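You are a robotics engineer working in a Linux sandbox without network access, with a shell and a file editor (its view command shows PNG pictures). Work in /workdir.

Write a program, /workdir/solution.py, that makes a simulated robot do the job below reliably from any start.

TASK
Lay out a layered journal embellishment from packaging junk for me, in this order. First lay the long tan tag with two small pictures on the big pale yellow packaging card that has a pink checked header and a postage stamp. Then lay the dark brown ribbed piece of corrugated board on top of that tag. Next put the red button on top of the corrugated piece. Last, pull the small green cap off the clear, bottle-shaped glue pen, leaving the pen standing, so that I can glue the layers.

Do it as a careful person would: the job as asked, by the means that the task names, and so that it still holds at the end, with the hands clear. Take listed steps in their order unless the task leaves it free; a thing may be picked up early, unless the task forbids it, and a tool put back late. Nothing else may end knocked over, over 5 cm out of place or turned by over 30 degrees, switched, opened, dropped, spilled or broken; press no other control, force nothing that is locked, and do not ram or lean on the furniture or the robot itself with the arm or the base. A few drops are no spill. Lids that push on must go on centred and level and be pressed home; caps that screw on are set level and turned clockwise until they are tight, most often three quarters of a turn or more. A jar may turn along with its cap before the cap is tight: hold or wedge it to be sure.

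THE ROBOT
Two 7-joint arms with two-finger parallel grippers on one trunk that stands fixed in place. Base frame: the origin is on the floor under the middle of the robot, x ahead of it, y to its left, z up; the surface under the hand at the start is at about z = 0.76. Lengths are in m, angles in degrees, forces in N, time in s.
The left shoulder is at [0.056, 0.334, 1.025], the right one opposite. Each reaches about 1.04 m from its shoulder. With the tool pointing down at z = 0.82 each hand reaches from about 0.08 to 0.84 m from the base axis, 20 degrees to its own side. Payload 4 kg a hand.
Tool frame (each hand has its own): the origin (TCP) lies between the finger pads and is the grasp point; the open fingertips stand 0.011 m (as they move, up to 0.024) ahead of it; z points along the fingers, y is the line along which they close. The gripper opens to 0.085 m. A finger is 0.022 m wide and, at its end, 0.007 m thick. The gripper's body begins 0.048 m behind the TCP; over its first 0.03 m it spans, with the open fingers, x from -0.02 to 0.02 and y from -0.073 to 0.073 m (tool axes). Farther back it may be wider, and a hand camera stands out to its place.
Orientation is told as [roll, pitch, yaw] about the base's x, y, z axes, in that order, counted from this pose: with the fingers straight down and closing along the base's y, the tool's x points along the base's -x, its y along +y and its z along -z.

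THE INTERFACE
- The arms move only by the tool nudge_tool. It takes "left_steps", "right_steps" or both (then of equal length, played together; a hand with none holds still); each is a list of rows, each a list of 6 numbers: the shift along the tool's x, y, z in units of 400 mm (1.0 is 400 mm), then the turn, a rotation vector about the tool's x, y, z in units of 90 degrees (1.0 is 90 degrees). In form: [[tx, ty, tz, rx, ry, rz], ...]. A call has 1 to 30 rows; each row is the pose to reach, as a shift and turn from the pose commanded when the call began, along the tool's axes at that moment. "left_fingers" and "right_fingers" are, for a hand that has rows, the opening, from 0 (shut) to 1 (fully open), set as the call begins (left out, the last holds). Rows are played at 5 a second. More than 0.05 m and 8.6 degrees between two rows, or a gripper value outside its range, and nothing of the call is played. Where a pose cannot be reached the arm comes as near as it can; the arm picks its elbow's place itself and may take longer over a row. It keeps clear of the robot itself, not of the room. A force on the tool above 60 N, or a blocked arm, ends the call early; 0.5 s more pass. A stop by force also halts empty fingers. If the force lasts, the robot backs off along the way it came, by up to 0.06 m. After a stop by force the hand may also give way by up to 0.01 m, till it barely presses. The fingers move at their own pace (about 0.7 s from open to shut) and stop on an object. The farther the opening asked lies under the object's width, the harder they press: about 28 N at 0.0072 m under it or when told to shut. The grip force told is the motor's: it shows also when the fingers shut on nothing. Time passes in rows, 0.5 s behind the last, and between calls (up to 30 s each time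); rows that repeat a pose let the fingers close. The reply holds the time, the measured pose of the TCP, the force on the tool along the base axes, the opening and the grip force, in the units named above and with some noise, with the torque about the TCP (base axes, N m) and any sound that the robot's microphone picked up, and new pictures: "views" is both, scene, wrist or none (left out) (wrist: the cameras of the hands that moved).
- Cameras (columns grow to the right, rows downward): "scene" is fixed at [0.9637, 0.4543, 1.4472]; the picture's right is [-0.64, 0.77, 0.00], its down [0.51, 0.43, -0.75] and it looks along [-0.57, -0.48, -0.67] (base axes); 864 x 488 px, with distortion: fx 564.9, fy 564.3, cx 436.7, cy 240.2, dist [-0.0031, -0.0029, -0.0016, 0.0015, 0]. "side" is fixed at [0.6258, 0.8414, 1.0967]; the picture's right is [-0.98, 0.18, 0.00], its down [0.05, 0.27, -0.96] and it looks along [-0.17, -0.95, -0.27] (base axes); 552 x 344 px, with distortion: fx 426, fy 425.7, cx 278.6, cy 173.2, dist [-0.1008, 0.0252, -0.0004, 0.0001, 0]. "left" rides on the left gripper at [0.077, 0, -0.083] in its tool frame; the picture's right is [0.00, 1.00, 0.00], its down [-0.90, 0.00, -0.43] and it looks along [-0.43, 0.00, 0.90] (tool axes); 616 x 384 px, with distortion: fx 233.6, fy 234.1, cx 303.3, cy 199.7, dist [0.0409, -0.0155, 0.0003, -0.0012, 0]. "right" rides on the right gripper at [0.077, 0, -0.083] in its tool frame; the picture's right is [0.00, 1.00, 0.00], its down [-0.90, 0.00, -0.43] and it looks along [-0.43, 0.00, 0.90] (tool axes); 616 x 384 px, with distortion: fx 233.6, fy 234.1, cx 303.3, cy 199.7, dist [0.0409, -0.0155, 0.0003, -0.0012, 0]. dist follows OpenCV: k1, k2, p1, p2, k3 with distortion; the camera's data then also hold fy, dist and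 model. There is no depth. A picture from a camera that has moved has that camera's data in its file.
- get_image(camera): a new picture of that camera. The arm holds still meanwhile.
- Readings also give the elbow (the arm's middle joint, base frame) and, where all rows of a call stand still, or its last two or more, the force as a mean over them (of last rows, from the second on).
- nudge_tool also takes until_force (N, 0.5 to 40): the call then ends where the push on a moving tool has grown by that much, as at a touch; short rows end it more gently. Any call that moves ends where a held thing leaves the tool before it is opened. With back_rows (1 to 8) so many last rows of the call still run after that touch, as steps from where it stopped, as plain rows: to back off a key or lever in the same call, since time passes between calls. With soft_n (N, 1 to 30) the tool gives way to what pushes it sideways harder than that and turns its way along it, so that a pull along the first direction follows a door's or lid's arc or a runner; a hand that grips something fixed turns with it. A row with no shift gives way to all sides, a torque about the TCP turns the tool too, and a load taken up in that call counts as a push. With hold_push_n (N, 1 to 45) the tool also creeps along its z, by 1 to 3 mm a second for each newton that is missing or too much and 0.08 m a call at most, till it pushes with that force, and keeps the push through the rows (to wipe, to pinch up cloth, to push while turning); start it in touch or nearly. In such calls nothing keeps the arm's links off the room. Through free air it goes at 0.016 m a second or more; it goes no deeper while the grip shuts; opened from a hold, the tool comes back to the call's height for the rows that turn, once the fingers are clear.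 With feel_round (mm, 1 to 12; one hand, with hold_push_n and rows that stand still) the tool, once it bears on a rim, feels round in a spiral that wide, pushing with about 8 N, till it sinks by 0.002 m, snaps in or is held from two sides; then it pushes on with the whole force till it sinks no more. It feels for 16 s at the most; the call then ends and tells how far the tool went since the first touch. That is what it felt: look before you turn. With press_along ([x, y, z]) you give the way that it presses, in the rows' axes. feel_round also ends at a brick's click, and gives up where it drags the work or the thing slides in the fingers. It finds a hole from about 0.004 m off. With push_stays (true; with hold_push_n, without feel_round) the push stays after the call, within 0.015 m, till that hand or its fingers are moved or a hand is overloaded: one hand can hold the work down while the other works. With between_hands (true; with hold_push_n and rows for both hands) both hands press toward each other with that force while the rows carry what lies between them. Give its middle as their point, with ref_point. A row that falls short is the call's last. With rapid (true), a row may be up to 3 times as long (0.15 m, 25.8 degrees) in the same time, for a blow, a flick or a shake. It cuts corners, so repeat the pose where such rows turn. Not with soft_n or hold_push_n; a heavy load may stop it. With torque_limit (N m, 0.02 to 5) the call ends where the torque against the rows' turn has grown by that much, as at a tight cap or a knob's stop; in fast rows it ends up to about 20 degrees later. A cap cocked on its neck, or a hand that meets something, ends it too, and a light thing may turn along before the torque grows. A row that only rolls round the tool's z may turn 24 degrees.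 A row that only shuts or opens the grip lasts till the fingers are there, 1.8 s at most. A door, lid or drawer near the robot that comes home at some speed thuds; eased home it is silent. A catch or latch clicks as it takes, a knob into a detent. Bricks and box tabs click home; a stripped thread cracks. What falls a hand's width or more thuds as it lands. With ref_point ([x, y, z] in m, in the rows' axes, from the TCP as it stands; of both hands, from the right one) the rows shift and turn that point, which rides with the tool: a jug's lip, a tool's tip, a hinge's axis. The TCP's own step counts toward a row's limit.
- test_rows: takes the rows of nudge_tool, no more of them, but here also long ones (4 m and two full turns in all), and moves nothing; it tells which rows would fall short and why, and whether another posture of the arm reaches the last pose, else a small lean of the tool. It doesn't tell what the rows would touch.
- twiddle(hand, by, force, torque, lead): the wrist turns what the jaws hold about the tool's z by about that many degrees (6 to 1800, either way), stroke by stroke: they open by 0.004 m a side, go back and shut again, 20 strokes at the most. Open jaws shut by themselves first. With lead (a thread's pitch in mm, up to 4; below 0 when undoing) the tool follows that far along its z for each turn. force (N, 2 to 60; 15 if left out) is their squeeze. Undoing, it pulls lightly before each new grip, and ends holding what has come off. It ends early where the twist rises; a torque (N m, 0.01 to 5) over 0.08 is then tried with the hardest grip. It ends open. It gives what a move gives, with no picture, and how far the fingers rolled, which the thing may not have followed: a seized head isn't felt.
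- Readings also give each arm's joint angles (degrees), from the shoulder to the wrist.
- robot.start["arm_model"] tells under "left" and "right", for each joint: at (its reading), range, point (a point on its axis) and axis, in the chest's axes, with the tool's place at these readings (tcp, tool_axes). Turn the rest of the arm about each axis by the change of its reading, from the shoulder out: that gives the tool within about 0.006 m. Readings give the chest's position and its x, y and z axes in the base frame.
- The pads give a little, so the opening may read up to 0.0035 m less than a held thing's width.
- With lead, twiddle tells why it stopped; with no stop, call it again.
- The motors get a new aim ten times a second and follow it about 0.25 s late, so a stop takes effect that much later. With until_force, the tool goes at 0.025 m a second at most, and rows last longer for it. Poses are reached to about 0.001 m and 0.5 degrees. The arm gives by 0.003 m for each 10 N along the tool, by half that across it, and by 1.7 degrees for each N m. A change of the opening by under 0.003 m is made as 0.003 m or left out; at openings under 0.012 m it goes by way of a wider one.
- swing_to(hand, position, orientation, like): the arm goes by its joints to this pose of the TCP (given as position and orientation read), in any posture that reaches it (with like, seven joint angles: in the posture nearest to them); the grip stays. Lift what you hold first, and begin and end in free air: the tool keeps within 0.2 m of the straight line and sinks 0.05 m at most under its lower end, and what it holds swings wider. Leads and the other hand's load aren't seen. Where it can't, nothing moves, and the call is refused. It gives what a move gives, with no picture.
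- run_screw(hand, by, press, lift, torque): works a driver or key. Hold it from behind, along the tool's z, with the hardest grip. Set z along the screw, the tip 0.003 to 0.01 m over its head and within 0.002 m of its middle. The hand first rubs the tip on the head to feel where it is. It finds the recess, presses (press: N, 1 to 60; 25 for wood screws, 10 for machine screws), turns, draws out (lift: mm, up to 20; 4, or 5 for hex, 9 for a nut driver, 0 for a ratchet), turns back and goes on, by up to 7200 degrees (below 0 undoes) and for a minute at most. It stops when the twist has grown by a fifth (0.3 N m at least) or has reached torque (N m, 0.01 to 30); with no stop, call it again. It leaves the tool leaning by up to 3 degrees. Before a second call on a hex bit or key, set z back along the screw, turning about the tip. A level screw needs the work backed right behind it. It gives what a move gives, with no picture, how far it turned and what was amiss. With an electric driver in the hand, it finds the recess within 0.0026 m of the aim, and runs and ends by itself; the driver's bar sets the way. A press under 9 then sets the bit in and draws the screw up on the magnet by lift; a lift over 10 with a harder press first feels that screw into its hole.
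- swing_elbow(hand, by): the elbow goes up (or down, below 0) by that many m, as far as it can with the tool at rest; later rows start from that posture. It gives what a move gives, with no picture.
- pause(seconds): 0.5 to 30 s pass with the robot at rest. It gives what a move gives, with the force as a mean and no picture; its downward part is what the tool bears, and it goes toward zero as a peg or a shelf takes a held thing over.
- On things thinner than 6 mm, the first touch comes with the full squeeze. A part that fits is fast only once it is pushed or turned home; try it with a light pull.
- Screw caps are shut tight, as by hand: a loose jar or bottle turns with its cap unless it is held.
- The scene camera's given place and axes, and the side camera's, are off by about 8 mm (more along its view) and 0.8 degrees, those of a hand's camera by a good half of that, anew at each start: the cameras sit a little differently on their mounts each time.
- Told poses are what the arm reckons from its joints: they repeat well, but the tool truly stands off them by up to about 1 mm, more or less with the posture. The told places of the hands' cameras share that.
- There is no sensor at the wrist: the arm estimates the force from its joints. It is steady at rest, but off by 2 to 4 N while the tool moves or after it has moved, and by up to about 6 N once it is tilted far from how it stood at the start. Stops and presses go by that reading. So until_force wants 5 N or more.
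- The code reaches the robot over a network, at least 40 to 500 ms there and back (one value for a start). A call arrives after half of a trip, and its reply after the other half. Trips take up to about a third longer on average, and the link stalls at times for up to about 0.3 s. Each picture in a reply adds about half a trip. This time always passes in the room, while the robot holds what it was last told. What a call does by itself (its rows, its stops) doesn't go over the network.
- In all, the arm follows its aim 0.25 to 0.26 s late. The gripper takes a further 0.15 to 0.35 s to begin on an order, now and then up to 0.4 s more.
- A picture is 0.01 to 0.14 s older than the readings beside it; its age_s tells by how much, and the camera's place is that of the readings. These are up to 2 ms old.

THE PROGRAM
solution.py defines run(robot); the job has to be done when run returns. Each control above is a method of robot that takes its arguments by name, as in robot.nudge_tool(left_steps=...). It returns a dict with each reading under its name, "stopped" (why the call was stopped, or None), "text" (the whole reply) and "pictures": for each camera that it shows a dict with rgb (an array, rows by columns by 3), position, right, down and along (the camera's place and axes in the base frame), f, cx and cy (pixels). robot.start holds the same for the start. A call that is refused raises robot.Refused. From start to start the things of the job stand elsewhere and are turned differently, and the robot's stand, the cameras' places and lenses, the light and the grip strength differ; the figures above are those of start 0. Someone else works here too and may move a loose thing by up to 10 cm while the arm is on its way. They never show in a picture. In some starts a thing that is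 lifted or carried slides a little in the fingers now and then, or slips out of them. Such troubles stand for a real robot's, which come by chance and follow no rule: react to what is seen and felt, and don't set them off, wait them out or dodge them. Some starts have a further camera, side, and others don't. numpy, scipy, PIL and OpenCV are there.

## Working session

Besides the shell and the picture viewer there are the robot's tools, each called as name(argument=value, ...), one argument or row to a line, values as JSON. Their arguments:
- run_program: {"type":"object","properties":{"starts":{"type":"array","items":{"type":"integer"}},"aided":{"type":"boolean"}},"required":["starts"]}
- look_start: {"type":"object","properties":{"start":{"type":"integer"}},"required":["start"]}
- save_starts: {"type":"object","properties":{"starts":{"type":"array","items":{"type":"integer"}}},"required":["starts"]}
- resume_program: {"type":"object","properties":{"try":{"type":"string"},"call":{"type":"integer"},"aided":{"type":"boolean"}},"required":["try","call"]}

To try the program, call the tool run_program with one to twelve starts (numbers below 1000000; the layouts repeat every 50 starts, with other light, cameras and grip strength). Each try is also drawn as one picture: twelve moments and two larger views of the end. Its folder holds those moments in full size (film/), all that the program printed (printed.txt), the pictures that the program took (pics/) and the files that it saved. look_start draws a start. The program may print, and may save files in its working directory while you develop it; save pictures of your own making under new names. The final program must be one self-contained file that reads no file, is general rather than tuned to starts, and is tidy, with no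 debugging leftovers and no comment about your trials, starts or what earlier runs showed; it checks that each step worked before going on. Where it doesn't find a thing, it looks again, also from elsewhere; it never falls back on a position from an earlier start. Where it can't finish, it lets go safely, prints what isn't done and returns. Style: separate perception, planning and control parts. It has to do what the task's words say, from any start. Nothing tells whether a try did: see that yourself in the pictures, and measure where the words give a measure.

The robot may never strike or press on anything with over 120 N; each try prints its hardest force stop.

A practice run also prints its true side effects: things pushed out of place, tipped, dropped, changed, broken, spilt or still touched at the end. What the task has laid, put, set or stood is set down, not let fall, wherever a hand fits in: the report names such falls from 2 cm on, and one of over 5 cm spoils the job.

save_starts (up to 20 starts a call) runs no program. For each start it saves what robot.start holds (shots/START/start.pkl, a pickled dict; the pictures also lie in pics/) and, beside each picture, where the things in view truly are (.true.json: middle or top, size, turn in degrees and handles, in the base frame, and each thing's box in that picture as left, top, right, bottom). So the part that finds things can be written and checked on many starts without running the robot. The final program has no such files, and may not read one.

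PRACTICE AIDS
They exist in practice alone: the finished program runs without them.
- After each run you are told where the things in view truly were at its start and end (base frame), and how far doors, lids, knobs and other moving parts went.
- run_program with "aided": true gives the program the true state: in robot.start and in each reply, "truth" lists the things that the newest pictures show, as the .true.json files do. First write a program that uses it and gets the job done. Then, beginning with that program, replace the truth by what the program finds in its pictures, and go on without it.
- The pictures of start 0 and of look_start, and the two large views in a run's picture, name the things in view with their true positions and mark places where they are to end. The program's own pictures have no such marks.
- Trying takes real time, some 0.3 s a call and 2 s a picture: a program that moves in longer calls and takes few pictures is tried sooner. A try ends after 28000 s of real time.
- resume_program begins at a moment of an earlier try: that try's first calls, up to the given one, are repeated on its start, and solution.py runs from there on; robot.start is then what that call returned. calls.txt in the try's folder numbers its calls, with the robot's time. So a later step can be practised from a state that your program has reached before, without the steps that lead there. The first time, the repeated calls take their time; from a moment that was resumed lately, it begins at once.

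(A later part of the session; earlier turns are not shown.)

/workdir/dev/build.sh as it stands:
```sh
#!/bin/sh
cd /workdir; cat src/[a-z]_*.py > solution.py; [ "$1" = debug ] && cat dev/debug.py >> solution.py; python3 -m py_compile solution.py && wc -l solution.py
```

```bash
cd /workdir; cat src/e_control.py; cat dev/debug.py; cat dev/sum.sh dev/pen.sh dev/lg.sh
```

```text
# ======================================================================================================================
# Control
# ======================================================================================================================

PARKING = {side: Pose(np.array([0.4, 0.44 * sign, 1.0]), np.array([0, 0, 120.0 * sign])) for side, sign in SIGN.items()}
PARKING_JOINTS = {side: [15 * sign, 20, 0, 95, 0, 65, 70] for side, sign in SIGN.items()}
ABOVE_ALL = 0.92  # from this height of the TCP on, the fingers clear the pen
SIDEWAYS, SIDEWAYS_JOINTS = Pose(np.array([0.33, -0.17, 0.93]), np.array([-70, 0, 45.0])), [70, 45, -17, 121, 55, 88, 95]


class Link:
    """The robot and its newest readings."""

    def __init__(self, robot):
        self.robot, self.readings = robot, robot.start

    def call(self, control, **arguments):
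        """Runs a control that moves; gives the reason why it stopped early, if it did."""
        try:
            self.readings = getattr(self.robot, control)(**arguments)
        except self.robot.Refused as refusal:
            raise Trouble(f"{control} was refused: {refusal}") from None
        return self.readings["stopped"]


def between(start, goal, step):
    """Poses from one to the other, near enough to each other to be played as rows."""
    shift, turn = goal.position - start.position, goal.angles - start.angles
    rows = int(max(1, np.ceil(np.linalg.norm(shift) / step), np.ceil(np.abs(turn).sum() / 8)))
    return [Pose(start.position + shift * k / rows, start.angles + turn * k / rows) for k in range(1, rows + 1)]


class Arm:
    """One arm with its gripper and camera."""

    def __init__(self, link, side):
        self.link, self.side = link, side
        self.mount, self.asked_opening = np.zeros(6), FULL_OPENING
        self.yaw_guide = 0.0  # near the true yaw, to tell in which turn the told one is meant

    def reading(self, name):
        return self.link.readings[f"{self.side}_{name}"]

    @property
    def pose(self):
        roll, pitch, yaw = self.reading("orientation")
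        return Pose(np.array(self.reading("position"), float), np.array([roll, pitch, wrap(yaw, self.yaw_guide)]))

    @property
    def opening(self):
        return float(self.reading("grip_width"))

    def holds(self, thinnest=0.0003, thickest=FULL_OPENING):
        """Whether something that thick keeps the fingers apart. The grip force alone won't tell, as it lapses at times."""
        held_open = self.opening > self.asked_opening + 0.002 or not self.asked_opening
        return thinnest < self.opening < thickest and (held_open or self.reading("gripper_force") > 4)

    def is_at(self, goal, within=0.004):
        turn = Rotation.from_matrix(tool_axes(self.pose.angles).T @ tool_axes(goal.angles))
        return np.linalg.norm(self.pose.position - goal.position) < within and turn.magnitude() < np.radians(2.5)

    def look(self):
        picture = self.link.robot.get_image(camera=self.side)["pictures"][self.side]
        return View(picture, self.pose, self.opening, self.mount)

    def play(self, poses, opening=None, **options):
        """Goes through the poses; gives the reason why it stopped early, if it did."""
        if opening is not None:
            self.asked_opening = min(opening, FULL_OPENING)
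            options[f"{self.side}_fingers"] = self.asked_opening / FULL_OPENING
        while poses:
            start = self.pose
            poses = between(start, poses[0], 0.045) + poses[1:]
            axes, part, poses = tool_axes(start.angles), poses[:20], poses[20:]
            rows = [np.r_[axes.T @ (pose.position - start.position) / 0.4,
                          Rotation.from_matrix(axes.T @ tool_axes(pose.angles)).as_rotvec(degrees=True) / 90].tolist()
                    for pose in part]
            self.yaw_guide = (start.angles[2] + part[-1].angles[2]) / 2
            stopped = self.link.call("nudge_tool", **{f"{self.side}_steps": rows}, **options)
            if stopped:
                return stopped
        return None

    def move(self, *goals, step=0.04, opening=None):
        """Goes through the goals in straight lines and makes sure that it has come to the last."""
        poses = [self.pose]
        for goal in goals:
            poses += between(poses[-1], goal, step)
        stopped = self.play(poses[1:], opening)
        if not stopped and not self.is_at(goals[-1]):
            stopped = self.play(between(self.pose, goals[-1], step))
        if stopped or not self.is_at(goals[-1]):
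            raise Trouble(f"the {self.side} hand fell short: {stopped or 'out of reach'}")

    def travel(self, goal, opening=None):
        """Goes up, across and down; a hand that is above everything on the table sinks as it goes across."""
        start = self.pose
        top = max(goal.position[2], min(start.position[2], ABOVE_ALL))
        self.move(shifted(start, max(0.0, top - start.position[2]) * UP), Pose(at_height(goal.position, top), goal.angles),
                  goal, opening=opening)

    def rise(self, distance, step=0.02):
        self.move(shifted(self.pose, distance * UP), step=step)

    def set_fingers(self, opening):
        self.play([self.pose] * 2, opening)

    def swing(self, goal, joints):
        """Goes through free air to the goal, in the posture nearest to these joint angles."""
        self.yaw_guide = goal.angles[2]
        orientation = [float(wrap(angle)) for angle in goal.angles]
        stopped = self.link.call("swing_to", hand=self.side, position=goal.position.tolist(), orientation=orientation, like=joints)
        if stopped or not self.is_at(goal, 0.01):
            raise Trouble(f"the {self.side} hand fell short: {stopped or 'out of reach'}")

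    def park(self):
        """Takes the hand out of the way and the arm back to a posture with room in all its joints."""
        if self.is_at(PARKING[self.side], 0.01):
            return
        start = self.pose
        if start.position[2] < 0.97:
            inward = min(0.0, 0.5 - start.position[0]) * heading(0)
            top = shifted(start, max(0.0, ABOVE_ALL - start.position[2]) * UP)
            clear = Pose(at_height(start.position + inward, 0.97), start.angles)
            self.play(between(start, top, 0.04) + between(top, clear, 0.04))
        self.swing(PARKING[self.side], PARKING_JOINTS[self.side])

    def touch_down(self, goal, deeper=0.005, slack=0.002):
        """Comes down gently till the hand bears on something, `deeper` than the goal at most; gives its height over it."""
        stopped = self.play(between(self.pose, shifted(goal, 0.008 * UP), 0.005), until_force=10)
        if stopped:
            raise Trouble(f"the {self.side} hand did not get down: {stopped}")
        last = np.inf
        for _ in range(5):
            stopped = self.play(between(self.pose, shifted(goal, -deeper * UP), 0.002), until_force=5)
            if stopped and "force" not in stopped:
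                raise Trouble(f"the {self.side} hand was stopped: {stopped}")
            above = self.pose.position[2] - goal.position[2]
            if above < slack or last - above < 0.0007:  # a stop higher up may be a false one: it counts once it repeats
                return above
            last = above
        return last




# ---- development tail ----
import pickle as _pk, inspect as _ins
_NAMES={'tag':'finished kraft tag','card':'cream hang card with a checked header','corrugated piece':'piece of inked corrugated board','red button':'red button','cap':'cap of the glue pen','pen':'glue pen'}
_T={}; _log=open('log.txt','w'); _views=[]; _n=[0]; _finds=[]
def _p(*a): print('%3d'%_n[0],*a,file=_log,flush=True)
def _true(shape):
    t=_T.get(_NAMES[shape.name])
    if t is None: return None
    c=np.array(t['centre']); a=t['yaw']
    if shape is TAG: return Place(Place(c,a).carry(np.array([-0.002,-0.0017])),a+0.5)
    if shape is PIECE: return Place(Place(c,a+78).carry(np.array([-0.0003,-0.0068])),a+78)
    if shape is CARD: return Place(Place(c,a+90).carry(np.array([-0.0095,0.001])),a+90)
    return Place(c,0)
def _note(r):
    _n[0]+=1
    for t in r.get('truth') or []:
        o=_T.get(t['name']); _T[t['name']]=t
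        if o and 'yaw' in t and (np.linalg.norm(np.array(o['centre'])-t['centre'])>0.0025 or abs(o['tilt']-t['tilt'])>3): _p('      ~',t['name'][:14],t['centre'],t['yaw'],t['tilt'],t['foot_top_z'])
        elif o: _T[t['name']]=dict(o) if 0 else t
_call=Link.call
def _c(self,control,**k):
    who=[f.function for f in _ins.stack(0)[1:6] if f.function not in('play',)]
    try: return _call(self,control,**k)
    finally:
        r=self.readings; h=k.get('hand') or ('left' if 'left_steps' in k else 'right')
        _n[0]+=1; _p('t%.0f'%r['time_s'],'<'.join(who[:3]),h[0],r[h+'_position'],[round(x) for x in r[h+'_orientation']],'Fz',r[h+'_wrist_force'][2],'w',r[h+'_grip_width'],r[h+'_gripper_force'],'q',[round(x) for x in r[h+'_joint angles']],(r['stopped'] or '')[:90]); _n[0]-=1; _note(r)
Link.call=_c
def _look(self):
    r=self.link.robot.get_image(camera=self.side); _note(r)
    v=View(r['pictures'][self.side],self.pose,self.opening,self.mount); v.n=_n[0]
    _views.append(dict(n=_n[0],side=self.side,pic={k:x for k,x in v.picture.items() if k!='rgb'},hand=tuple(v.hand),opening=v.opening,mount=self.mount.copy(),T=dict(_T))); _pk.dump(_views,open('views.pkl','wb'))
    return v
Arm.look=_look
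_ff=find_flat
def find_flat(views,shape,edge,centre=None,reach=0.27,least=0.85):
    p=_ff(views,shape,edge,centre,reach,least); t=_true(shape)
    s='none' if p is None else '%s %.0f'%(np.round(p.centre,3).tolist(),p.angle)
    if p and t: s+=' err %s %.1f'%(np.round(t.local(at_height(p.centre,t.centre[2]))*1000,1).tolist(),0 if shape is BUTTON else wrap(p.angle-t.angle,0,180))
    _p('   find',shape.name,reach,s)
    return p
_fc=find_cap
def find_cap(views):
    p=_fc(views); t=_T.get(_NAMES['cap']); _p('   find cap',p if p is None else np.round(p,4).tolist(),'err',t and p is not None and np.round((p-t['centre'])*1000,1).tolist()); return p
_fm=fit_mount
def fit_mount(v,c):
    m,n=_fm(v,c); _p('   mount',np.round(m[:3]*1000,1),np.round(m[3:],2),n); return m,n
_fe=find_table_edge
def find_table_edge(v):
    e=_fe(v); _p('   edge',e); return e
_pp=plan_push
def plan_push(*a):
    s=_pp(*a); _p('   plan',s and (s.side,s.opening,np.round(s.course[[0,-1]],3).tolist())); return s
_lk=likeness
def likeness(*a):
    x=_lk(*a); _p('   likeness',x); return x
_print=print
def print(*a,**k):
    if 'file' not in k: _print('%3d'%_n[0],'>>',*a,file=_log,flush=True)
    _print(*a,**k)
_run=run
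def run(robot):
    _note(robot.start); _n[0]=0; _run(robot)
_fs=find_tag_slide
def find_tag_slide(*a):
    x=_fs(*a); _p('   slide',x if x is None else np.round(x*1000,1)); return x
_hj=Job.hands_are_joined
def _j(self):
    b=self.right.pose.position; x=_hj(self); _p('   joined %.1f'%(1000*np.linalg.norm(self.right.pose.position-b))); return x
Job.hands_are_joined=_j
#!/bin/sh
# sum.sh NNN : short account of each start of a batch
for d in /workdir/runs/$1_start*; do echo "== $d"; grep -E ">> (Trou|Stop|The)|   find .* none|None|   plan|likeness" $d/log.txt | sed 's/ q \[[^]]*\]//' | cut -c1-130 | head -${2:-14}; done
#!/bin/sh
# pen.sh NNN : the numbers of the cap pull
for d in /workdir/runs/$1_*; do python3 - $d <<'P'
import sys,re
L=open(sys.argv[1]+'/log.txt').read().split('\n')
out=[]
for i,l in enumerate(L):
    m=re.search(r'(\w+)<(hold_pen|pull_cap|attempt)<\S+ ([rl]) \[.*?, .*?, (.*?)\].*Fz (\S+) w (\S+) (\S+)',l)
    if m and (m[1] in('set_fingers','pull_cap')) and (m[2]!='attempt' or m[1]=='pull_cap'): out.append('%s z%s F%s w%s g%s |'%(m[3],m[4][2:],m[5],m[6][3:],m[7].split('.')[0]))
    if 'joined' in l and '<' not in l: out.append(l.split('joined')[1]+' |')
pen=[l for l in L if '~ glue pen' in l]
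print(sys.argv[1].split('/')[-1],' '.join(out),'pen',pen[-1].split(']')[1].split()[0] if pen else '-')
P
done
#!/bin/sh
# lg.sh run from to : compact log
awk -v a=${2:-0} -v b=${3:-9999} '$1>=a && $1<=b' /workdir/runs/$1*/log.txt | sed 's/ q \[[^]]*\]//; s/stopped in row [0-9]* ([a-z]* hand): //' | cut -c1-${4:-140}
```

```bash
cd /workdir; cat src/f_job.py
```

```text
# ======================================================================================================================
# The job
# ======================================================================================================================

# Places over the table for the left hand's camera (x, y, yaw, height); the right hand's are their mirror images.
NEAR_LOOKOUTS = [(0.52, 0.25, 90, 0.32), (0.53, 0.06, 130, 0.24), (0.42, 0.16, 180, 0.31), (0.5, 0.14, 240, 0.17)]
FAR_LOOKOUTS = [(0.7, 0.14, 170, 0.31), (0.76, 0.02, 100, 0.33), (0.64, -0.02, 100, 0.33), (0.66, 0.3, 120, 0.33),
                (0.45, 0.4, 190, 0.3)]
TRIES = 7  # of each step
FAULTS = (Trouble, ArithmeticError, ValueError, cv2.error)  # the others come of pictures that show too little
HOVER, CARRY = 0.03, 0.018  # the fingertips' height over the table before they come down, and while they carry
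TAG_CARRY = 0.022  # the height of the tag's lower end, which sinks if it slides in the fingers


class Job:
    def __init__(self, robot):
        self.link = Link(robot)
        self.arms = {side: Arm(self.link, side) for side in SIGN}
        self.left, self.right = self.arms["left"], self.arms["right"]
        self.edge = self.map = self.cap = self.standing_pen = None
        self.places, self.pinches = {}, Counter()

    # ---- Looking ----

    def free_arm(self, side):
        """This side's arm, once the other is out of its way."""
        self.arms["left" if side == "right" else "right"].park()
        return self.arms[side]

    def views_from(self, side, lookouts):
        arm, sign = self.free_arm(side), SIGN[side]
        for x, y, yaw, height in lookouts:
            arm.travel(look_pose(side, (x, sign * y), sign * yaw, height), FULL_OPENING)
            yield arm.look()

    def survey(self):
        """Finds how the hands' cameras sit, where the table ends and what lies on it."""
        views = []
        for side in ("right", "left"):
            arm, own = self.arms[side], []
            arm.park()
            for lookouts in (NEAR_LOOKOUTS, FAR_LOOKOUTS):
                own += self.views_from(side, lookouts)
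                arm.mount, agreeing = fit_mount(own, (0.5, 0.15 * SIGN[side]))
                if agreeing > 80:
                    break
            views += [view.remounted(arm.mount) for view in own]
        self.edge = find_table_edge(views)
        if self.edge is None:
            raise Trouble("the table's edge was not found")
        views += self.views_from("left", FAR_LOOKOUTS[:3])
        self.map = TableMap(self.edge)
        for view in sorted(views, key=lambda view: -view.position[2]):
            self.map.update(view)
        for shape in (TAG, CARD, PIECE, BUTTON):
            self.places[shape.name] = find_flat(views, shape, self.edge)
        self.cap = find_cap(views)

    def lower_layers(self, shape):
        """The (shape, place) pairs of the layers that the thing could come to lie on."""
        return [(layer, self.places[layer.name]) for layer in LOWER_LAYERS[shape.name] if self.places[layer.name]]

    def spot(self, view, shape, reach, least_seen):
        """Finds the thing near its last known place; keeps and gives the new place, or gives None."""
        place = find_flat([view], shape, self.edge, self.places[shape.name].centre, reach, least_seen)
        if place:
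            under = [layer.thickness for layer, where in self.lower_layers(shape) if beyond(layer, where, place.centre) < 0]
            place = self.places[shape.name] = place._replace(centre=at_height(place.centre, TABLE + sum(under)))
        return place

    def glance(self, arm, shape):
        return self.spot(arm.look(), shape, 0.05, 0.4)

    def look_over(self, shape, side):
        """Looks at the thing's last known place from above; gives its new place or None."""
        known = self.places[shape.name]
        arm = self.free_arm(side or nearest_side(known.centre))
        for turn, height in ((0, 0.24), (50, 0.33), (-50, 0.33)):
            arm.travel(look_pose(arm.side, known.centre, easiest_yaw(arm.side, known.centre) + turn, height), FULL_OPENING)
            view = arm.look()
            self.map.update(view)
            if self.spot(view, shape, 0.03, 0.75) or self.spot(view, shape, 0.14, 0.75):
                return self.places[shape.name]
        return None

    def locate(self, shape, side=None):
        """Looks for the thing where it was last seen, and then all over the table."""
        place = self.places[shape.name] and self.look_over(shape, side)
        for lookouts, looker in product((NEAR_LOOKOUTS, FAR_LOOKOUTS), SIGN):
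            if not place:
                self.places[shape.name] = find_flat(self.views_from(looker, lookouts), shape, self.edge)
                place = self.places[shape.name] and self.look_over(shape, side)
        if not place:
            raise Trouble(f"the {shape.name} was not found")
        return place

    def gap_at(self, *shapes):
        return self.map.clearance([(shape, self.places[shape.name]) for shape in shapes])

    def hover(self, arm, shape, pose_for, opening):
        """Brings the fingers over the thing and looks once more, since it may have been moved meanwhile."""
        for _ in range(3):
            before = self.places[shape.name]
            arm.travel(shifted(pose_for(before), HOVER * UP), FULL_OPENING)
            place = self.glance(arm, shape)
            if not place:
                break
            if level_distance(place.centre, before.centre) < 0.008:
                arm.set_fingers(opening)
                return place
        raise Trouble(f"the {shape.name} is no longer where it was")

    # ---- The tag ----

    def push_tag(self, stroke):
        arm = self.free_arm(stroke.side)
        planned = self.places[TAG.name]
        tag = self.hover(arm, TAG, lambda place: stroke_poses(stroke, place)[0], stroke.opening)
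        if level_distance(tag.centre, planned.centre) > 0.008 or abs(wrap(tag.angle - planned.angle, 0, 180)) > 6:
            return
        poses = stroke_poses(stroke, tag)
        above = arm.touch_down(poses[0])
        if above > 0.003:
            raise Trouble("something is under the fingers")
        stopped = arm.play([shifted(pose, (above - 0.001) * UP) for pose in poses[1:]])
        end = stroke.course[-1]
        arm.move(shifted(arm.pose, 0.003 * UP - 0.002 * heading(end[2])), shifted(arm.pose, HOVER * UP), step=0.015)
        self.map.take_away(TAG, tag)
        self.places[TAG.name] = Place(at_height(end, TABLE), tag.angle + end[2] - stroke.course[0, 2])
        if stopped:
            raise Trouble(f"the push was stopped: {stopped}")

    def bring_tag_to_edge(self):
        stroke, movable = None, [BUTTON, PIECE]
        for _ in range(16):
            tag = self.locate(TAG)
            if ready_to_grip(tag, self.edge):
                return
            stroke = plan_push(tag, self.edge, self.gap_at(TAG), stroke)
            if stroke:
                self.push_tag(stroke)
            else:
                self.clear_the_way(tag, movable)
        raise Trouble("the tag did not get to the table's edge")

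    def clear_the_way(self, tag, movable):
        """Takes the nearest of these other layers away from the tag, and off the list."""
        distances = [level_distance(self.locate(shape).centre, tag.centre) for shape in movable]
        if min(distances, default=1) > 0.2:
            raise Trouble("no way was found to slide the tag")
        self.set_aside(movable.pop(np.argmin(distances)), np.array([self.edge + 0.12, max(0.1, tag.centre[1] + 0.25)]))

    def grip_tag(self):
        """Takes the overhanging end between the fingers and lifts the tag; gives how deep it is held."""
        arm, tag = self.free_arm("right"), self.places[TAG.name]
        direction, depth = wrap(tag.angle, 0, 180), min(DEEPEST_GRIP, overhang_depth(tag, self.edge))
        far_end = at_height(tag.centre, TABLE + TAG.thickness) + TAG_HALF_LENGTH * heading(direction)
        pose = raised_tag_pose(far_end, direction, depth, 0)
        beside = shifted(pose, 0.05 * heading(90))
        arm.park()
        arm.swing(SIDEWAYS, SIDEWAYS_JOINTS)
        arm.move(shifted(beside, 0.05 * UP), beside, step=0.025, opening=0.032)
        arm.move(pose, step=0.008)
        arm.set_fingers(0.016)
        arm.play([raised_tag_pose(far_end, direction, depth, slope) for slope in np.linspace(2, TAG_SLOPE, 10)])
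        arm.set_fingers(0.0)
        if not arm.holds(thickest=0.005):
            raise Trouble("the fingers shut on nothing")
        arm.rise(TAG_CARRY, 0.005)
        return depth

    def carry_tag(self, depth):
        """Takes the tag over the card while the left hand watches both; gives the landing that the hand is to aim for."""
        arm, watcher = self.right, self.left
        watcher.travel(look_pose("left", self.places[CARD.name].centre + (0.0, 0.07, 0), 180, 0.28), FULL_OPENING)
        for short in (0.185, 0.0):
            view = watcher.look()
            self.spot(view, CARD, 0.12, 0.4)
            far_end, direction = tag_landing(self.places[CARD.name])
            self.places[TAG.name] = Place(far_end - (TAG_HALF_LENGTH + short) * heading(direction), direction)
            if not short:
                far_end = far_end - find_tag_slide(view, *held_end(arm.pose, depth), TAG_SLOPE + TAG_DROOP, self.edge)
            arm.move(shifted(raised_tag_pose(far_end, direction, depth), TAG_CARRY * UP - short * heading(direction)), step=0.02)
        return far_end, direction

    def put_tag(self, far_end, direction, depth):
        arm = self.right
        arm.move(shifted(raised_tag_pose(far_end, direction, depth), 0.002 * UP), step=0.004)
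        arm.set_fingers(0.02)
        arm.play(tag_lowering_poses(far_end, direction, depth, 0.02))
        arm.move(shifted(arm.pose, -0.035 * heading(direction)), step=0.003)
        arm.move(shifted(arm.pose, 0.08 * UP - 0.05 * heading(direction)))

    def lay_tag(self):
        card, tag = self.locate(CARD, "left"), self.locate(TAG)
        if not lies_on(TAG, tag.centre, card, AMPLE) and not inward_stroke(tag, card):
            self.bring_tag_to_edge()
            depth = self.grip_tag()
            self.put_tag(*self.carry_tag(depth), depth)
            tag, card = self.locate(TAG, "left"), self.glance(self.left, CARD) or self.places[CARD.name]
        if not lies_on(TAG, tag.centre, card) and inward_stroke(tag, card):
            self.push_tag(inward_stroke(tag, card))
            tag, card = self.locate(TAG, "left"), self.glance(self.left, CARD) or card
        if not lies_on(TAG, tag.centre, card, AMPLE):
            raise Trouble("the tag did not end on the card")

    # ---- The piece and the button ----

    def pick(self, arm, shape, pose_for=None):
        """Pinches the thing and lifts it a little; gives how far its middle is ahead of the fingers' in the hand's yaw.

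        The hand comes from above, unless `pose_for` gives another pose for the thing's place.
        """
        pinch, layers = PINCHES[shape.name], self.lower_layers(shape)
        gap_at, tried = self.gap_at(shape, *(layer for layer, _ in layers)), self.pinches[shape.name]
        self.pinches[shape.name] += 1
        pose_for = pose_for or (lambda place: pinch_pose(arm.side, shape, place, self.edge, gap_at, layers, tried))
        place = self.hover(arm, shape, pose_for, pinch.opening)
        pose = pose_for(place)
        above = arm.touch_down(pose, feeling_depth(place.centre))
        if above > 0.004:
            raise Trouble("something is under the fingers")
        arm.move(shifted(pose, (above + tip_length(pinch.width) - tip_length(pinch.opening) - 0.0007) * UP))
        narrowing = pinch.taper * place.local(pose.position)[0]
        arm.set_fingers(pinch.squeeze - narrowing)
        if not arm.holds(pinch.width - narrowing - 0.004, pinch.width - narrowing + 0.008):
            raise Trouble(f"the fingers did not get hold of the {shape.name}")
        arm.rise(CARRY, 0.006)
        return (place.centre - backed_off(pose, -tip_length(pinch.opening)).position) @ heading(pose.angles[2])

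    def carry(self, arm, shape, goal):
        """Takes the held thing, low over the table, to above the goal."""
        try:
            arm.move(Pose(at_height(goal.position, TABLE + CARRY + tip_length(arm.opening)), goal.angles), step=0.025)
        finally:
            self.places[shape.name] = Place(at_height(arm.pose.position, TABLE), 0.0)
        if not arm.holds():
            raise Trouble(f"the {shape.name} slipped out")

    def put(self, arm, shape, target, goal):
        """Sets the held thing down at the target, which the hand does in the pose `goal`."""
        self.carry(arm, shape, goal)
        arm.touch_down(goal, 0.0, 0.003)
        if not arm.holds():
            arm.rise(0.005)
        arm.set_fingers(arm.opening + 0.011)
        arm.rise(HOVER, 0.008)
        self.places[shape.name] = Place(target, 0.0)

    def set_aside(self, shape, near):
        place = self.locate(shape)
        sides = [side for side in ("right", "left") if reaches_upright(side, place.centre)]
        arm = self.free_arm(nearest_side(place.centre) if len(sides) != 1 else sides[0])
        spot = free_spot(self.edge, self.gap_at(shape), near, 0.035 + np.abs(shape.outline).max(), SIGN)
        self.pick(arm, shape)
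        self.put(arm, shape, spot, tips_pose(arm.side, spot, arm.pose.angles[2], arm.opening))
        self.locate(shape, arm.side)

    def is_laid(self, shape, support):
        """Whether the thing lies on the middle of the support; after several pinches, well on it will do."""
        factor = AMPLE if self.pinches[shape.name] > 3 else 1.0
        return lies_on(shape, self.places[shape.name].centre, self.places[support.name], factor)

    def stack(self, shape, support):
        """Lays the thing on the middle of the support, with the fingers closing across the support."""
        place = self.locate(shape)
        if place.centre[1] < -0.16 or place.centre[1] < 0 and not reaches_upright("left", place.centre):
            self.set_aside(shape, np.array([self.edge + 0.15, 0.0]))
        base = self.locate(support, "left")
        if self.is_laid(shape, support):
            return
        arm, yaw = self.left, wrap(base.angle, easiest_yaw("left", base.centre), 180)
        ahead = self.pick(arm, shape)
        if level_distance(arm.pose.position, base.centre) > 0.12:
            self.carry(arm, shape, tips_pose("left", base.centre + 0.16 * heading(yaw), yaw, arm.opening))
        top = base.centre + support.thickness * UP
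        self.put(arm, shape, top, tips_pose("left", top - ahead * heading(yaw), yaw, arm.opening))
        self.locate(shape, "left")
        self.locate(support, "left")
        if not self.is_laid(shape, support):
            raise Trouble(f"the {shape.name} did not end on the middle of the {support.name}")

    # ---- The pen ----

    def locate_cap(self):
        views = []
        if self.cap is not None:
            lookouts = [(*(self.cap[:2] + offset), 100, 0.33) for offset in ((-0.19, -0.06), (-0.06, 0.02))]
            views += self.views_from("left", lookouts)
        for side in ("left", "right", None):
            self.cap = find_cap(views)
            if self.cap is not None:
                return self.cap
            if side:
                views += self.views_from(side, FAR_LOOKOUTS[1:4] + NEAR_LOOKOUTS[:2])
        raise Trouble("the glue pen's cap was not found")

    def sight_cap(self):
        """Finds the cap anew from where the two hands are; gives the right hand's view."""
        view = self.right.look()
        cap = find_cap([view, self.left.look()])
        if cap is None or level_distance(cap, self.cap) > 0.015:
            raise Trouble("the glue pen is no longer where it was")
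        self.cap = cap
        return view

    def hold_pen(self):
        """Takes the pen's body in the right hand, with the left one waiting near the cap."""
        holder, puller = self.right, self.left
        cap = self.locate_cap()
        self.free_arm("right").travel(backed_off(pen_hold_pose(cap), 0.08, 0.07), 0.062)
        holder.move(backed_off(pen_hold_pose(cap), 0.06), step=0.02)
        puller.travel(backed_off(cap_grip_pose(cap), 0.09), 0.032)
        self.standing_pen = self.sight_cap()
        hold = pen_hold_pose(self.cap)
        holder.move(backed_off(hold, 0.04), hold, step=0.008)
        puller.move(backed_off(cap_grip_pose(self.cap), 0.04), step=0.02)
        self.sight_cap()
        holder.set_fingers(0.012)
        if not holder.holds(0.02, 0.04):
            raise Trouble("the fingers did not get hold of the pen")

    def hands_are_joined(self):
        """Moves the left hand a little across the right one's fingers, and tells whether that one is drawn along."""
        before = self.right.pose
        self.left.play([shifted(self.left.pose, 0.006 * heading(before.angles[2] - 90))] * 2)
        return np.linalg.norm(self.right.pose.position - before.position) > 0.0007

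    def pull_cap(self):
        """The holding arm springs back as the cap comes off; it eases up first, so that the pen doesn't knock."""
        holder, puller = self.right, self.left
        self.hold_pen()
        self.sight_cap()
        puller.move(cap_grip_pose(self.cap), step=0.006)
        puller.set_fingers(0.0)
        if not (puller.holds(0.008, 0.017) and holder.holds()):
            raise Trouble("the fingers did not get hold of the cap")
        grip, width = puller.pose, holder.opening
        holder.play([shifted(holder.pose, 0.003 * UP)])
        puller.play(between(grip, shifted(grip, 0.025 * UP), 0.0013))
        if self.hands_are_joined() or abs(holder.opening - width) > 0.0015:  # the pen has come up with its cap
            puller.set_fingers(0.032)
        holder.play(between(holder.pose, shifted(holder.pose, -0.029 * UP), 0.0015), until_force=5)
        if shows_green_at(holder.look(), self.cap):
            raise Trouble("the cap stayed on the pen")

    def release_pen(self):
        holder, before, self.standing_pen = self.right, self.standing_pen, None
        holder.set_fingers(0.062)
        holder.move(backed_off(holder.pose, 0.04), step=0.008)
        holder.move(before.hand, step=0.02)
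        if likeness(before, holder.look(), self.cap - 0.085 * UP, self.cap - 0.015 * UP) < 0.5:
            print("The glue pen may not be standing as it did.")

    # ---- The cap ----

    def lower_cap(self):
        """Takes the cap that was pulled off over the holding hand, and stands it on the nearest bare place."""
        arm = self.left
        spot = free_spot(self.edge, self.gap_at(), self.cap, 0.04, ["left"])
        rest = shifted(cap_grip_pose(self.cap), spot + CAP_HALF_LENGTH * UP - self.cap)
        self.places[CAP.name] = Place(at_height((spot + self.cap) / 2, TABLE), 0.0)
        if not arm.holds():
            raise Trouble("the cap slipped out")
        raised = shifted(arm.pose, 0.012 * UP)
        arm.move(raised, shifted(raised, 0.11 * heading(bearing(spot - self.cap))), shifted(rest, 0.03 * UP), step=0.025)
        self.places[CAP.name] = Upright(spot, 0.0)
        arm.touch_down(rest, slack=0.004)
        arm.set_fingers(0.03)
        arm.move(backed_off(arm.pose, 0.04, 0.03), step=0.01)

    def fetch_cap(self, cap, spot):
        """Brings the cap out from beside the pen, each time from another direction in case something is in the way."""
        directions = fetching_directions(cap, self.cap)
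        if not directions:
            raise Trouble("the cap lies too near the glue pen")
        direction = directions[self.pinches[CAP.name] % len(directions)]
        arm = self.free_arm("left" if direction < 0 else "right")
        self.pick(arm, CAP, lambda place: fetching_pose(arm.side, place, direction))
        held = self.places[CAP.name].centre
        self.put(arm, CAP, spot, shifted(arm.pose, spot - held - CARRY * UP))

    def turn_cap(self, cap, spot):
        arm = self.free_arm("right" if reaches_upright("right", cap.centre) else "left")
        self.pick(arm, CAP)
        yaw = arm.pose.angles[2] + RIGHTING_DIRECTION - self.places[CAP.name].angle
        self.put(arm, CAP, spot, tips_pose(arm.side, spot, yaw, arm.opening))

    def right_cap(self):
        arm = self.free_arm("right")
        self.pick(arm, CAP, lambda place: righting_pose(place, RIGHTING_SLOPES[0]))
        poses = [righting_pose(self.places[CAP.name], slope) for slope in np.linspace(*RIGHTING_SLOPES, 6)]
        arm.move(*(shifted(pose, CARRY * UP) for pose in poses[1:]))
        arm.touch_down(poses[-1])
        arm.set_fingers(0.03)
        arm.move(backed_off(arm.pose, 0.04), backed_off(arm.pose, 0.04, 0.08), step=0.01)
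        arm.park()

    def put_cap_down(self):
        """Leaves the cap standing on the table, also if it has fallen on the way."""
        if self.standing_pen:
            self.lower_cap()
            self.release_pen()
        for _ in range(6):
            self.locate(CAP, "left")
            cap = self.locate(CAP, "left")  # now from straight above
            if isinstance(cap, Upright):
                return
            spot = free_spot(self.edge, self.gap_at(CAP), np.array([self.edge + 0.17, 0.0]), 0.06, SIGN)
            if ready_to_right(cap, spot):
                self.right_cap()
            elif in_the_open(cap, self.cap):
                self.turn_cap(cap, spot)
            else:
                self.fetch_cap(cap, spot)
        raise Trouble("the cap does not stand")

    # ---- The whole ----

    def finish(self):
        """Makes sure that the layers still lie as they were laid, and takes the hands away."""
        card = self.locate(CARD, "left")
        tag, piece, button = (self.glance(self.left, shape) for shape in (TAG, PIECE, BUTTON))
        if not (tag and lies_on(TAG, tag.centre, card, AMPLE)):
            self.lay_tag()
        if not (piece and self.is_laid(PIECE, TAG)):
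            self.stack(PIECE, TAG)
        if not (button and self.is_laid(BUTTON, PIECE)):
            self.stack(BUTTON, PIECE)
        self.free_arm("left").park()

    def withdraw(self, arm):
        """Sets down what the hand holds, lets go and takes it away."""
        if arm is self.right and self.standing_pen:
            self.release_pen()
        elif arm.holds():
            low = Pose(at_height(arm.pose.position, TABLE + tip_length(arm.opening)), arm.pose.angles)
            arm.play(between(arm.pose, low, 0.003), until_force=5)
            arm.set_fingers(arm.opening + 0.015)
        if arm.pose.position[2] < ABOVE_ALL:
            eased = shifted(arm.pose, 0.015 * UP)
            arm.play(between(arm.pose, eased, 0.005) + between(eased, backed_off(eased, 0.05), 0.01))
        arm.park()

    def attempt(self, step, *arguments):
        for left_over in reversed(range(TRIES)):
            try:
                return step(*arguments)
            except FAULTS as trouble:
                print(f"Trouble: {trouble}.")
                for arm in (self.left, self.right) if self.standing_pen else (self.right, self.left):
                    with suppress(Trouble):
                        self.withdraw(arm)
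                if not left_over:
                    raise


def run(robot):
    job = Job(robot)
    steps = [("looking over the table", job.survey),
             ("laying the tag on the card", job.lay_tag),
             ("laying the corrugated piece on the tag", job.stack, PIECE, TAG),
             ("putting the red button on the piece", job.stack, BUTTON, PIECE),
             ("pulling the cap off the glue pen", job.pull_cap),
             ("setting the cap down", job.put_cap_down),
             ("checking the layers and clearing the hands", job.finish)]
    try:
        while steps:
            job.attempt(*steps[0][1:])
            print(f"Done: {steps.pop(0)[0]}.")
    except FAULTS as trouble:
        print(f"Stopped: {trouble}. Not done: {'; '.join(step[0] for step in steps)}.")
```

```bash
cd /workdir; cp -r src /tmp/src_bak_044; dev/build.sh debug
```

```text
1600 solution.py
```

run_program(
  starts=[53,65,22,56,59,60,62,63,64,66,67,68],
  aided=true,
)

```text
start 53: the program ran to its end; ended at 364 s after 182 calls; force stops 0; side effects: none; picture: runs/045_start53/film.png
truly, at the start (base frame, m): finished kraft tag middle [0.513, -0.299, 0.761], turned -117.0 degrees; cream hang card with a checked header middle [0.727, 0.145, 0.762], turned -85.0 degrees; piece of inked corrugated board middle [0.58, 0.306, 0.761], turned -89.0 degrees; red button middle [0.595, 0.051, 0.761], turned -5.0 degrees; glue pen middle [0.786, 0.032, 0.818], turned -116.0 degrees; blue button middle [0.515, 0.27, 0.761], turned -90.0 degrees; barcode flap of the game carton middle [0.689, 0.352, 0.772], turned to -0.0 degrees (shut -5.0, open 150.0); blue side tab of the game carton middle [0.717, 0.269, 0.772], turned to -0.0 degrees (shut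 -5.0, open 150.0); long white offcut middle [0.724, 0.436, 0.76], turned -89.0 degrees; plain white card middle [0.753, 0.157, 0.76], turned -97.0 degrees; strip of white gauze middle [0.645, -0.28, 0.761], its own corners [[0.623, -0.21, 0.761], [0.631, -0.355, 0.76], [0.667, -0.353, 0.76], [0.657, -0.206, 0.762]], 96% lying open; rose-gold stapler middle [0.729, -0.061, 0.774], turned 13.0 degrees; staple magazine middle [0.727, -0.05, 0.774], turned to -0.0 degrees (shut 0.0, open 4.0); cap of the glue pen middle [0.785, 0.031, 0.871], turned -116.0 degrees; stapler arm middle [0.73, -0.028, 0.774], turned to -0.0 degrees (shut 0.0, open 7.0); windmill postage stamp middle [0.803, 0.177, 0.763], turned -86.0 degrees
truly, at the end (base frame, m): finished kraft tag middle [0.717, 0.142, 0.763], turned 8.0 degrees; cream hang card with a checked header middle [0.728, 0.145, 0.762], turned -85.0 degrees; piece of inked corrugated board middle [0.713, 0.149, 0.764], turned -69.0 degrees; red button middle [0.712, 0.145, 0.767], turned -33.0 degrees; glue pen middle [0.786, 0.032, 0.818], turned -116.0 degrees; short white slip of paper middle [0.6, -0.45, 0.76], its own corners [[0.591, -0.439, 0.76], [0.607, -0.461, 0.76], [0.612, -0.458, 0.76], [0.612, -0.458, 0.76]], 100% lying open; blue button middle [0.515, 0.27, 0.761], turned -90.0 degrees; strip of white gauze middle [0.645, -0.28, 0.761], its own corners [[0.623, -0.21, 0.761], [0.631, -0.355, 0.76], [0.667, -0.353, 0.76], [0.657, -0.206, 0.762]], 96% lying open; barcode flap of the game carton middle [0.689, 0.352, 0.771], turned to -0.6 degrees (shut -5.0, open 150.0); long white offcut middle [0.724, 0.436, 0.76], turned -89.0 degrees; blank manila tag middle [0.71, 0.55, 0.76], turned -84.0 degrees; blue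 side tab of the game carton middle [0.717, 0.269, 0.771], turned to -0.2 degrees (shut -5.0, open 150.0)
truly, parts that move: barcode flap of the game carton turns from -5 (shut) to 150 (open) degrees: -0 at the start, -0.6 to -0 on the way, -0.6 at the end; blue side tab of the game carton turns from -5 (shut) to 150 (open) degrees: -0 at the start, -0.2 to -0 on the way, -0.2 at the end; staple magazine turns from 0 (shut) to 4 (open) degrees: -0 at the start, -0 to -0 on the way, -0 at the end; stapler arm turns from 0 (shut) to 7 (open) degrees: -0 at the start, -0 to -0 on the way, -0 at the end; punch lever turns from 0 (shut) to 22 (open) degrees: -0 at the start, -0 to -0 on the way, -0 at the end; narrow dust flap of the white box turns from 155 (shut) to 0 (open) degrees: -0 at the start, -0 to -0 on the way, -0 at the end
Done: looking over the table.
Done: laying the tag on the card.
Done: laying the corrugated piece on the tag.
Trouble: the left hand fell short: stopped in row 4 (left hand): the held thing left the tool; the commanded pose is now the measured one.
Done: putting the red button on the piece.
Done: pulling the cap off the glue pen.
Done: setting the cap down.
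Done: checking the layers and clearing the hands.

start 65: the program ran to its end; ended at 397 s after 180 calls; force stops 0; side effects: none; picture: runs/045_start65/film.png
truly, at the start (base frame, m): finished kraft tag middle [0.527, -0.122, 0.761], turned -127.0 degrees; cream hang card with a checked header middle [0.777, 0.095, 0.762], turned -85.0 degrees; piece of inked corrugated board middle [0.499, 0.102, 0.761], turned 125.0 degrees; red button middle [0.643, -0.022, 0.761], turned 133.0 degrees; glue pen middle [0.836, -0.018, 0.818], turned -116.0 degrees; blue button middle [0.565, 0.22, 0.761], turned -90.0 degrees
truly, at the end (base frame, m): finished kraft tag middle [0.781, 0.096, 0.764], turned 7.0 degrees; cream hang card with a checked header middle [0.777, 0.096, 0.762], turned -85.0 degrees; piece of inked corrugated board middle [0.773, 0.093, 0.764], turned 110.0 degrees; red button middle [0.774, 0.1, 0.767], turned 173.0 degrees; glue pen middle [0.836, -0.018, 0.818], turned -116.0 degrees; short white slip of paper middle [0.65, -0.5, 0.76], its own corners [[0.641, -0.489, 0.76], [0.657, -0.511, 0.76], [0.662, -0.508, 0.76], [0.662, -0.508, 0.76]], 100% lying open; blue button middle [0.565, 0.22, 0.761], turned -90.0 degrees; barcode flap of the game carton middle [0.739, 0.302, 0.771], turned to -0.7 degrees (shut -5.0, open 150.0); blank manila tag middle [0.76, 0.5, 0.76], turned -84.0 degrees; long white offcut middle [0.774, 0.386, 0.76], turned -89.0 degrees
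truly, parts that move: barcode flap of the game carton turns from -5 (shut) to 150 (open) degrees: -0 at the start, -0.7 to -0 on the way, -0.7 at the end; staple magazine turns from 0 (shut) to 4 (open) degrees: -0 at the start, -0 to -0 on the way, -0 at the end; stapler arm turns from 0 (shut) to 7 (open) degrees: -0 at the start, -0 to -0 on the way, -0 at the end; punch lever turns from 0 (shut) to 22 (open) degrees: -0 at the start, -0 to -0 on the way, -0 at the end; blue side tab of the game carton turns from -5 (shut) to 150 (open) degrees: -0 at the start, -0.3 to -0 on the way, -0.3 at the end; narrow dust flap of the white box turns from 155 (shut) to 0 (open) degrees: -0 at the start, -0 to -0 on the way, -0 at the end
Done: looking over the table.
Done: laying the tag on the card.
Done: laying the corrugated piece on the tag.
Done: putting the red button on the piece.
Done: pulling the cap off the glue pen.
Done: setting the cap down.
Done: checking the layers and clearing the hands.

start 22: the program ran to its end; ended at 396 s after 171 calls; force stops 0; side effects: none; picture: runs/045_start22/film.png
truly, at the start (base frame, m): finished kraft tag middle [0.508, -0.226, 0.761], turned 180.0 degrees; cream hang card with a checked header middle [0.777, 0.145, 0.762], turned -85.0 degrees; piece of inked corrugated board middle [0.52, 0.032, 0.761], turned 142.0 degrees; red button middle [0.581, 0.126, 0.761], turned 23.0 degrees; glue pen middle [0.836, 0.032, 0.818], turned -116.0 degrees; blue button middle [0.565, 0.27, 0.761], turned -90.0 degrees; strip of white gauze middle [0.695, -0.28, 0.761], its own corners [[0.673, -0.21, 0.761], [0.681, -0.355, 0.76], [0.717, -0.353, 0.76], [0.707, -0.207, 0.762]], 96% lying open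; short white slip of paper middle [0.65, -0.45, 0.76], its own corners [[0.641, -0.439, 0.76], [0.657, -0.461, 0.76], [0.662, -0.458, 0.76], [0.662, -0.458, 0.76]], 100% lying open; strip of peeled liner middle [0.8, -0.18, 0.76], turned -90.0 degrees; rose-gold stapler middle [0.779, -0.061, 0.774], turned 13.0 degrees
truly, at the end (base frame, m): finished kraft tag middle [0.761, 0.146, 0.762], turned -173.0 degrees; cream hang card with a checked header middle [0.777, 0.145, 0.762], turned -85.0 degrees; piece of inked corrugated board middle [0.764, 0.14, 0.764], turned 108.0 degrees; red button middle [0.765, 0.146, 0.767], turned 50.0 degrees; glue pen middle [0.836, 0.031, 0.818], turned -116.0 degrees; blue button middle [0.565, 0.27, 0.761], turned -90.0 degrees; short white slip of paper middle [0.65, -0.45, 0.76], its own corners [[0.641, -0.439, 0.76], [0.657, -0.461, 0.76], [0.662, -0.458, 0.76], [0.662, -0.458, 0.76]], 100% lying open; barcode flap of the game carton middle [0.739, 0.352, 0.771], turned to -0.6 degrees (shut -5.0, open 150.0); long white offcut middle [0.774, 0.436, 0.76], turned -89.0 degrees; blank manila tag middle [0.76, 0.55, 0.76], turned -84.0 degrees
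truly, parts that move: barcode flap of the game carton turns from -5 (shut) to 150 (open) degrees: -0 at the start, -0.6 to -0 on the way, -0.6 at the end; punch lever turns from 0 (shut) to 22 (open) degrees: -0 at the start, -0 to -0 on the way, -0 at the end; staple magazine turns from 0 (shut) to 4 (open) degrees: -0 at the start, -0 to -0 on the way, -0 at the end; stapler arm turns from 0 (shut) to 7 (open) degrees: -0 at the start, -0 to -0 on the way, -0 at the end; blue side tab of the game carton turns from -5 (shut) to 150 (open) degrees: -0 at the start, -0.3 to -0 on the way, -0.3 at the end; narrow dust flap of the white box turns from 155 (shut) to 0 (open) degrees: -0 at the start, -0 to -0 on the way, -0 at the end
Done: looking over the table.
Done: laying the tag on the card.
Done: laying the corrugated piece on the tag.
Done: putting the red button on the piece.
Done: pulling the cap off the glue pen.
Done: setting the cap down.
Done: checking the layers and clearing the hands.

start 56: the program ran to its end; ended at 369 s after 175 calls; force stops 0; side effects: none; picture: runs/045_start56/film.png
truly, at the start (base frame, m): finished kraft tag middle [0.442, 0.048, 0.761], turned 60.0 degrees; cream hang card with a checked header middle [0.727, 0.195, 0.762], turned -85.0 degrees; piece of inked corrugated board middle [0.562, 0.267, 0.761], turned -71.0 degrees; red button middle [0.577, 0.133, 0.761], turned 33.0 degrees; glue pen middle [0.786, 0.082, 0.818], turned -116.0 degrees; strip of white gauze middle [0.645, -0.23, 0.761], its own corners [[0.623, -0.16, 0.761], [0.631, -0.305, 0.76], [0.667, -0.302, 0.76], [0.657, -0.156, 0.762]], 96% lying open; blue button middle [0.515, 0.32, 0.761], turned -90.0 degrees;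 rose-gold stapler middle [0.729, -0.011, 0.774], turned 13.0 degrees; staple magazine middle [0.727, 0.0, 0.774], turned to -0.0 degrees (shut 0.0, open 4.0); strip of peeled liner middle [0.75, -0.13, 0.76], turned -90.0 degrees; stapler arm middle [0.73, 0.022, 0.774], turned to -0.0 degrees (shut 0.0, open 7.0); cap of the glue pen middle [0.785, 0.081, 0.871], turned -116.0 degrees; brown kraft card middle [0.76, 0.011, 0.76], turned -56.0 degrees; short white slip of paper middle [0.6, -0.4, 0.76], its own corners [[0.591, -0.389, 0.76], [0.608, -0.411, 0.76], [0.612, -0.408, 0.76], [0.612, -0.408, 0.76]], 100% lying open; barcode flap of the game carton middle [0.689, 0.402, 0.772], turned to -0.0 degrees (shut -5.0, open 150.0); blue side tab of the game carton middle [0.716, 0.319, 0.772], turned to -0.0 degrees (shut -5.0, open 150.0)
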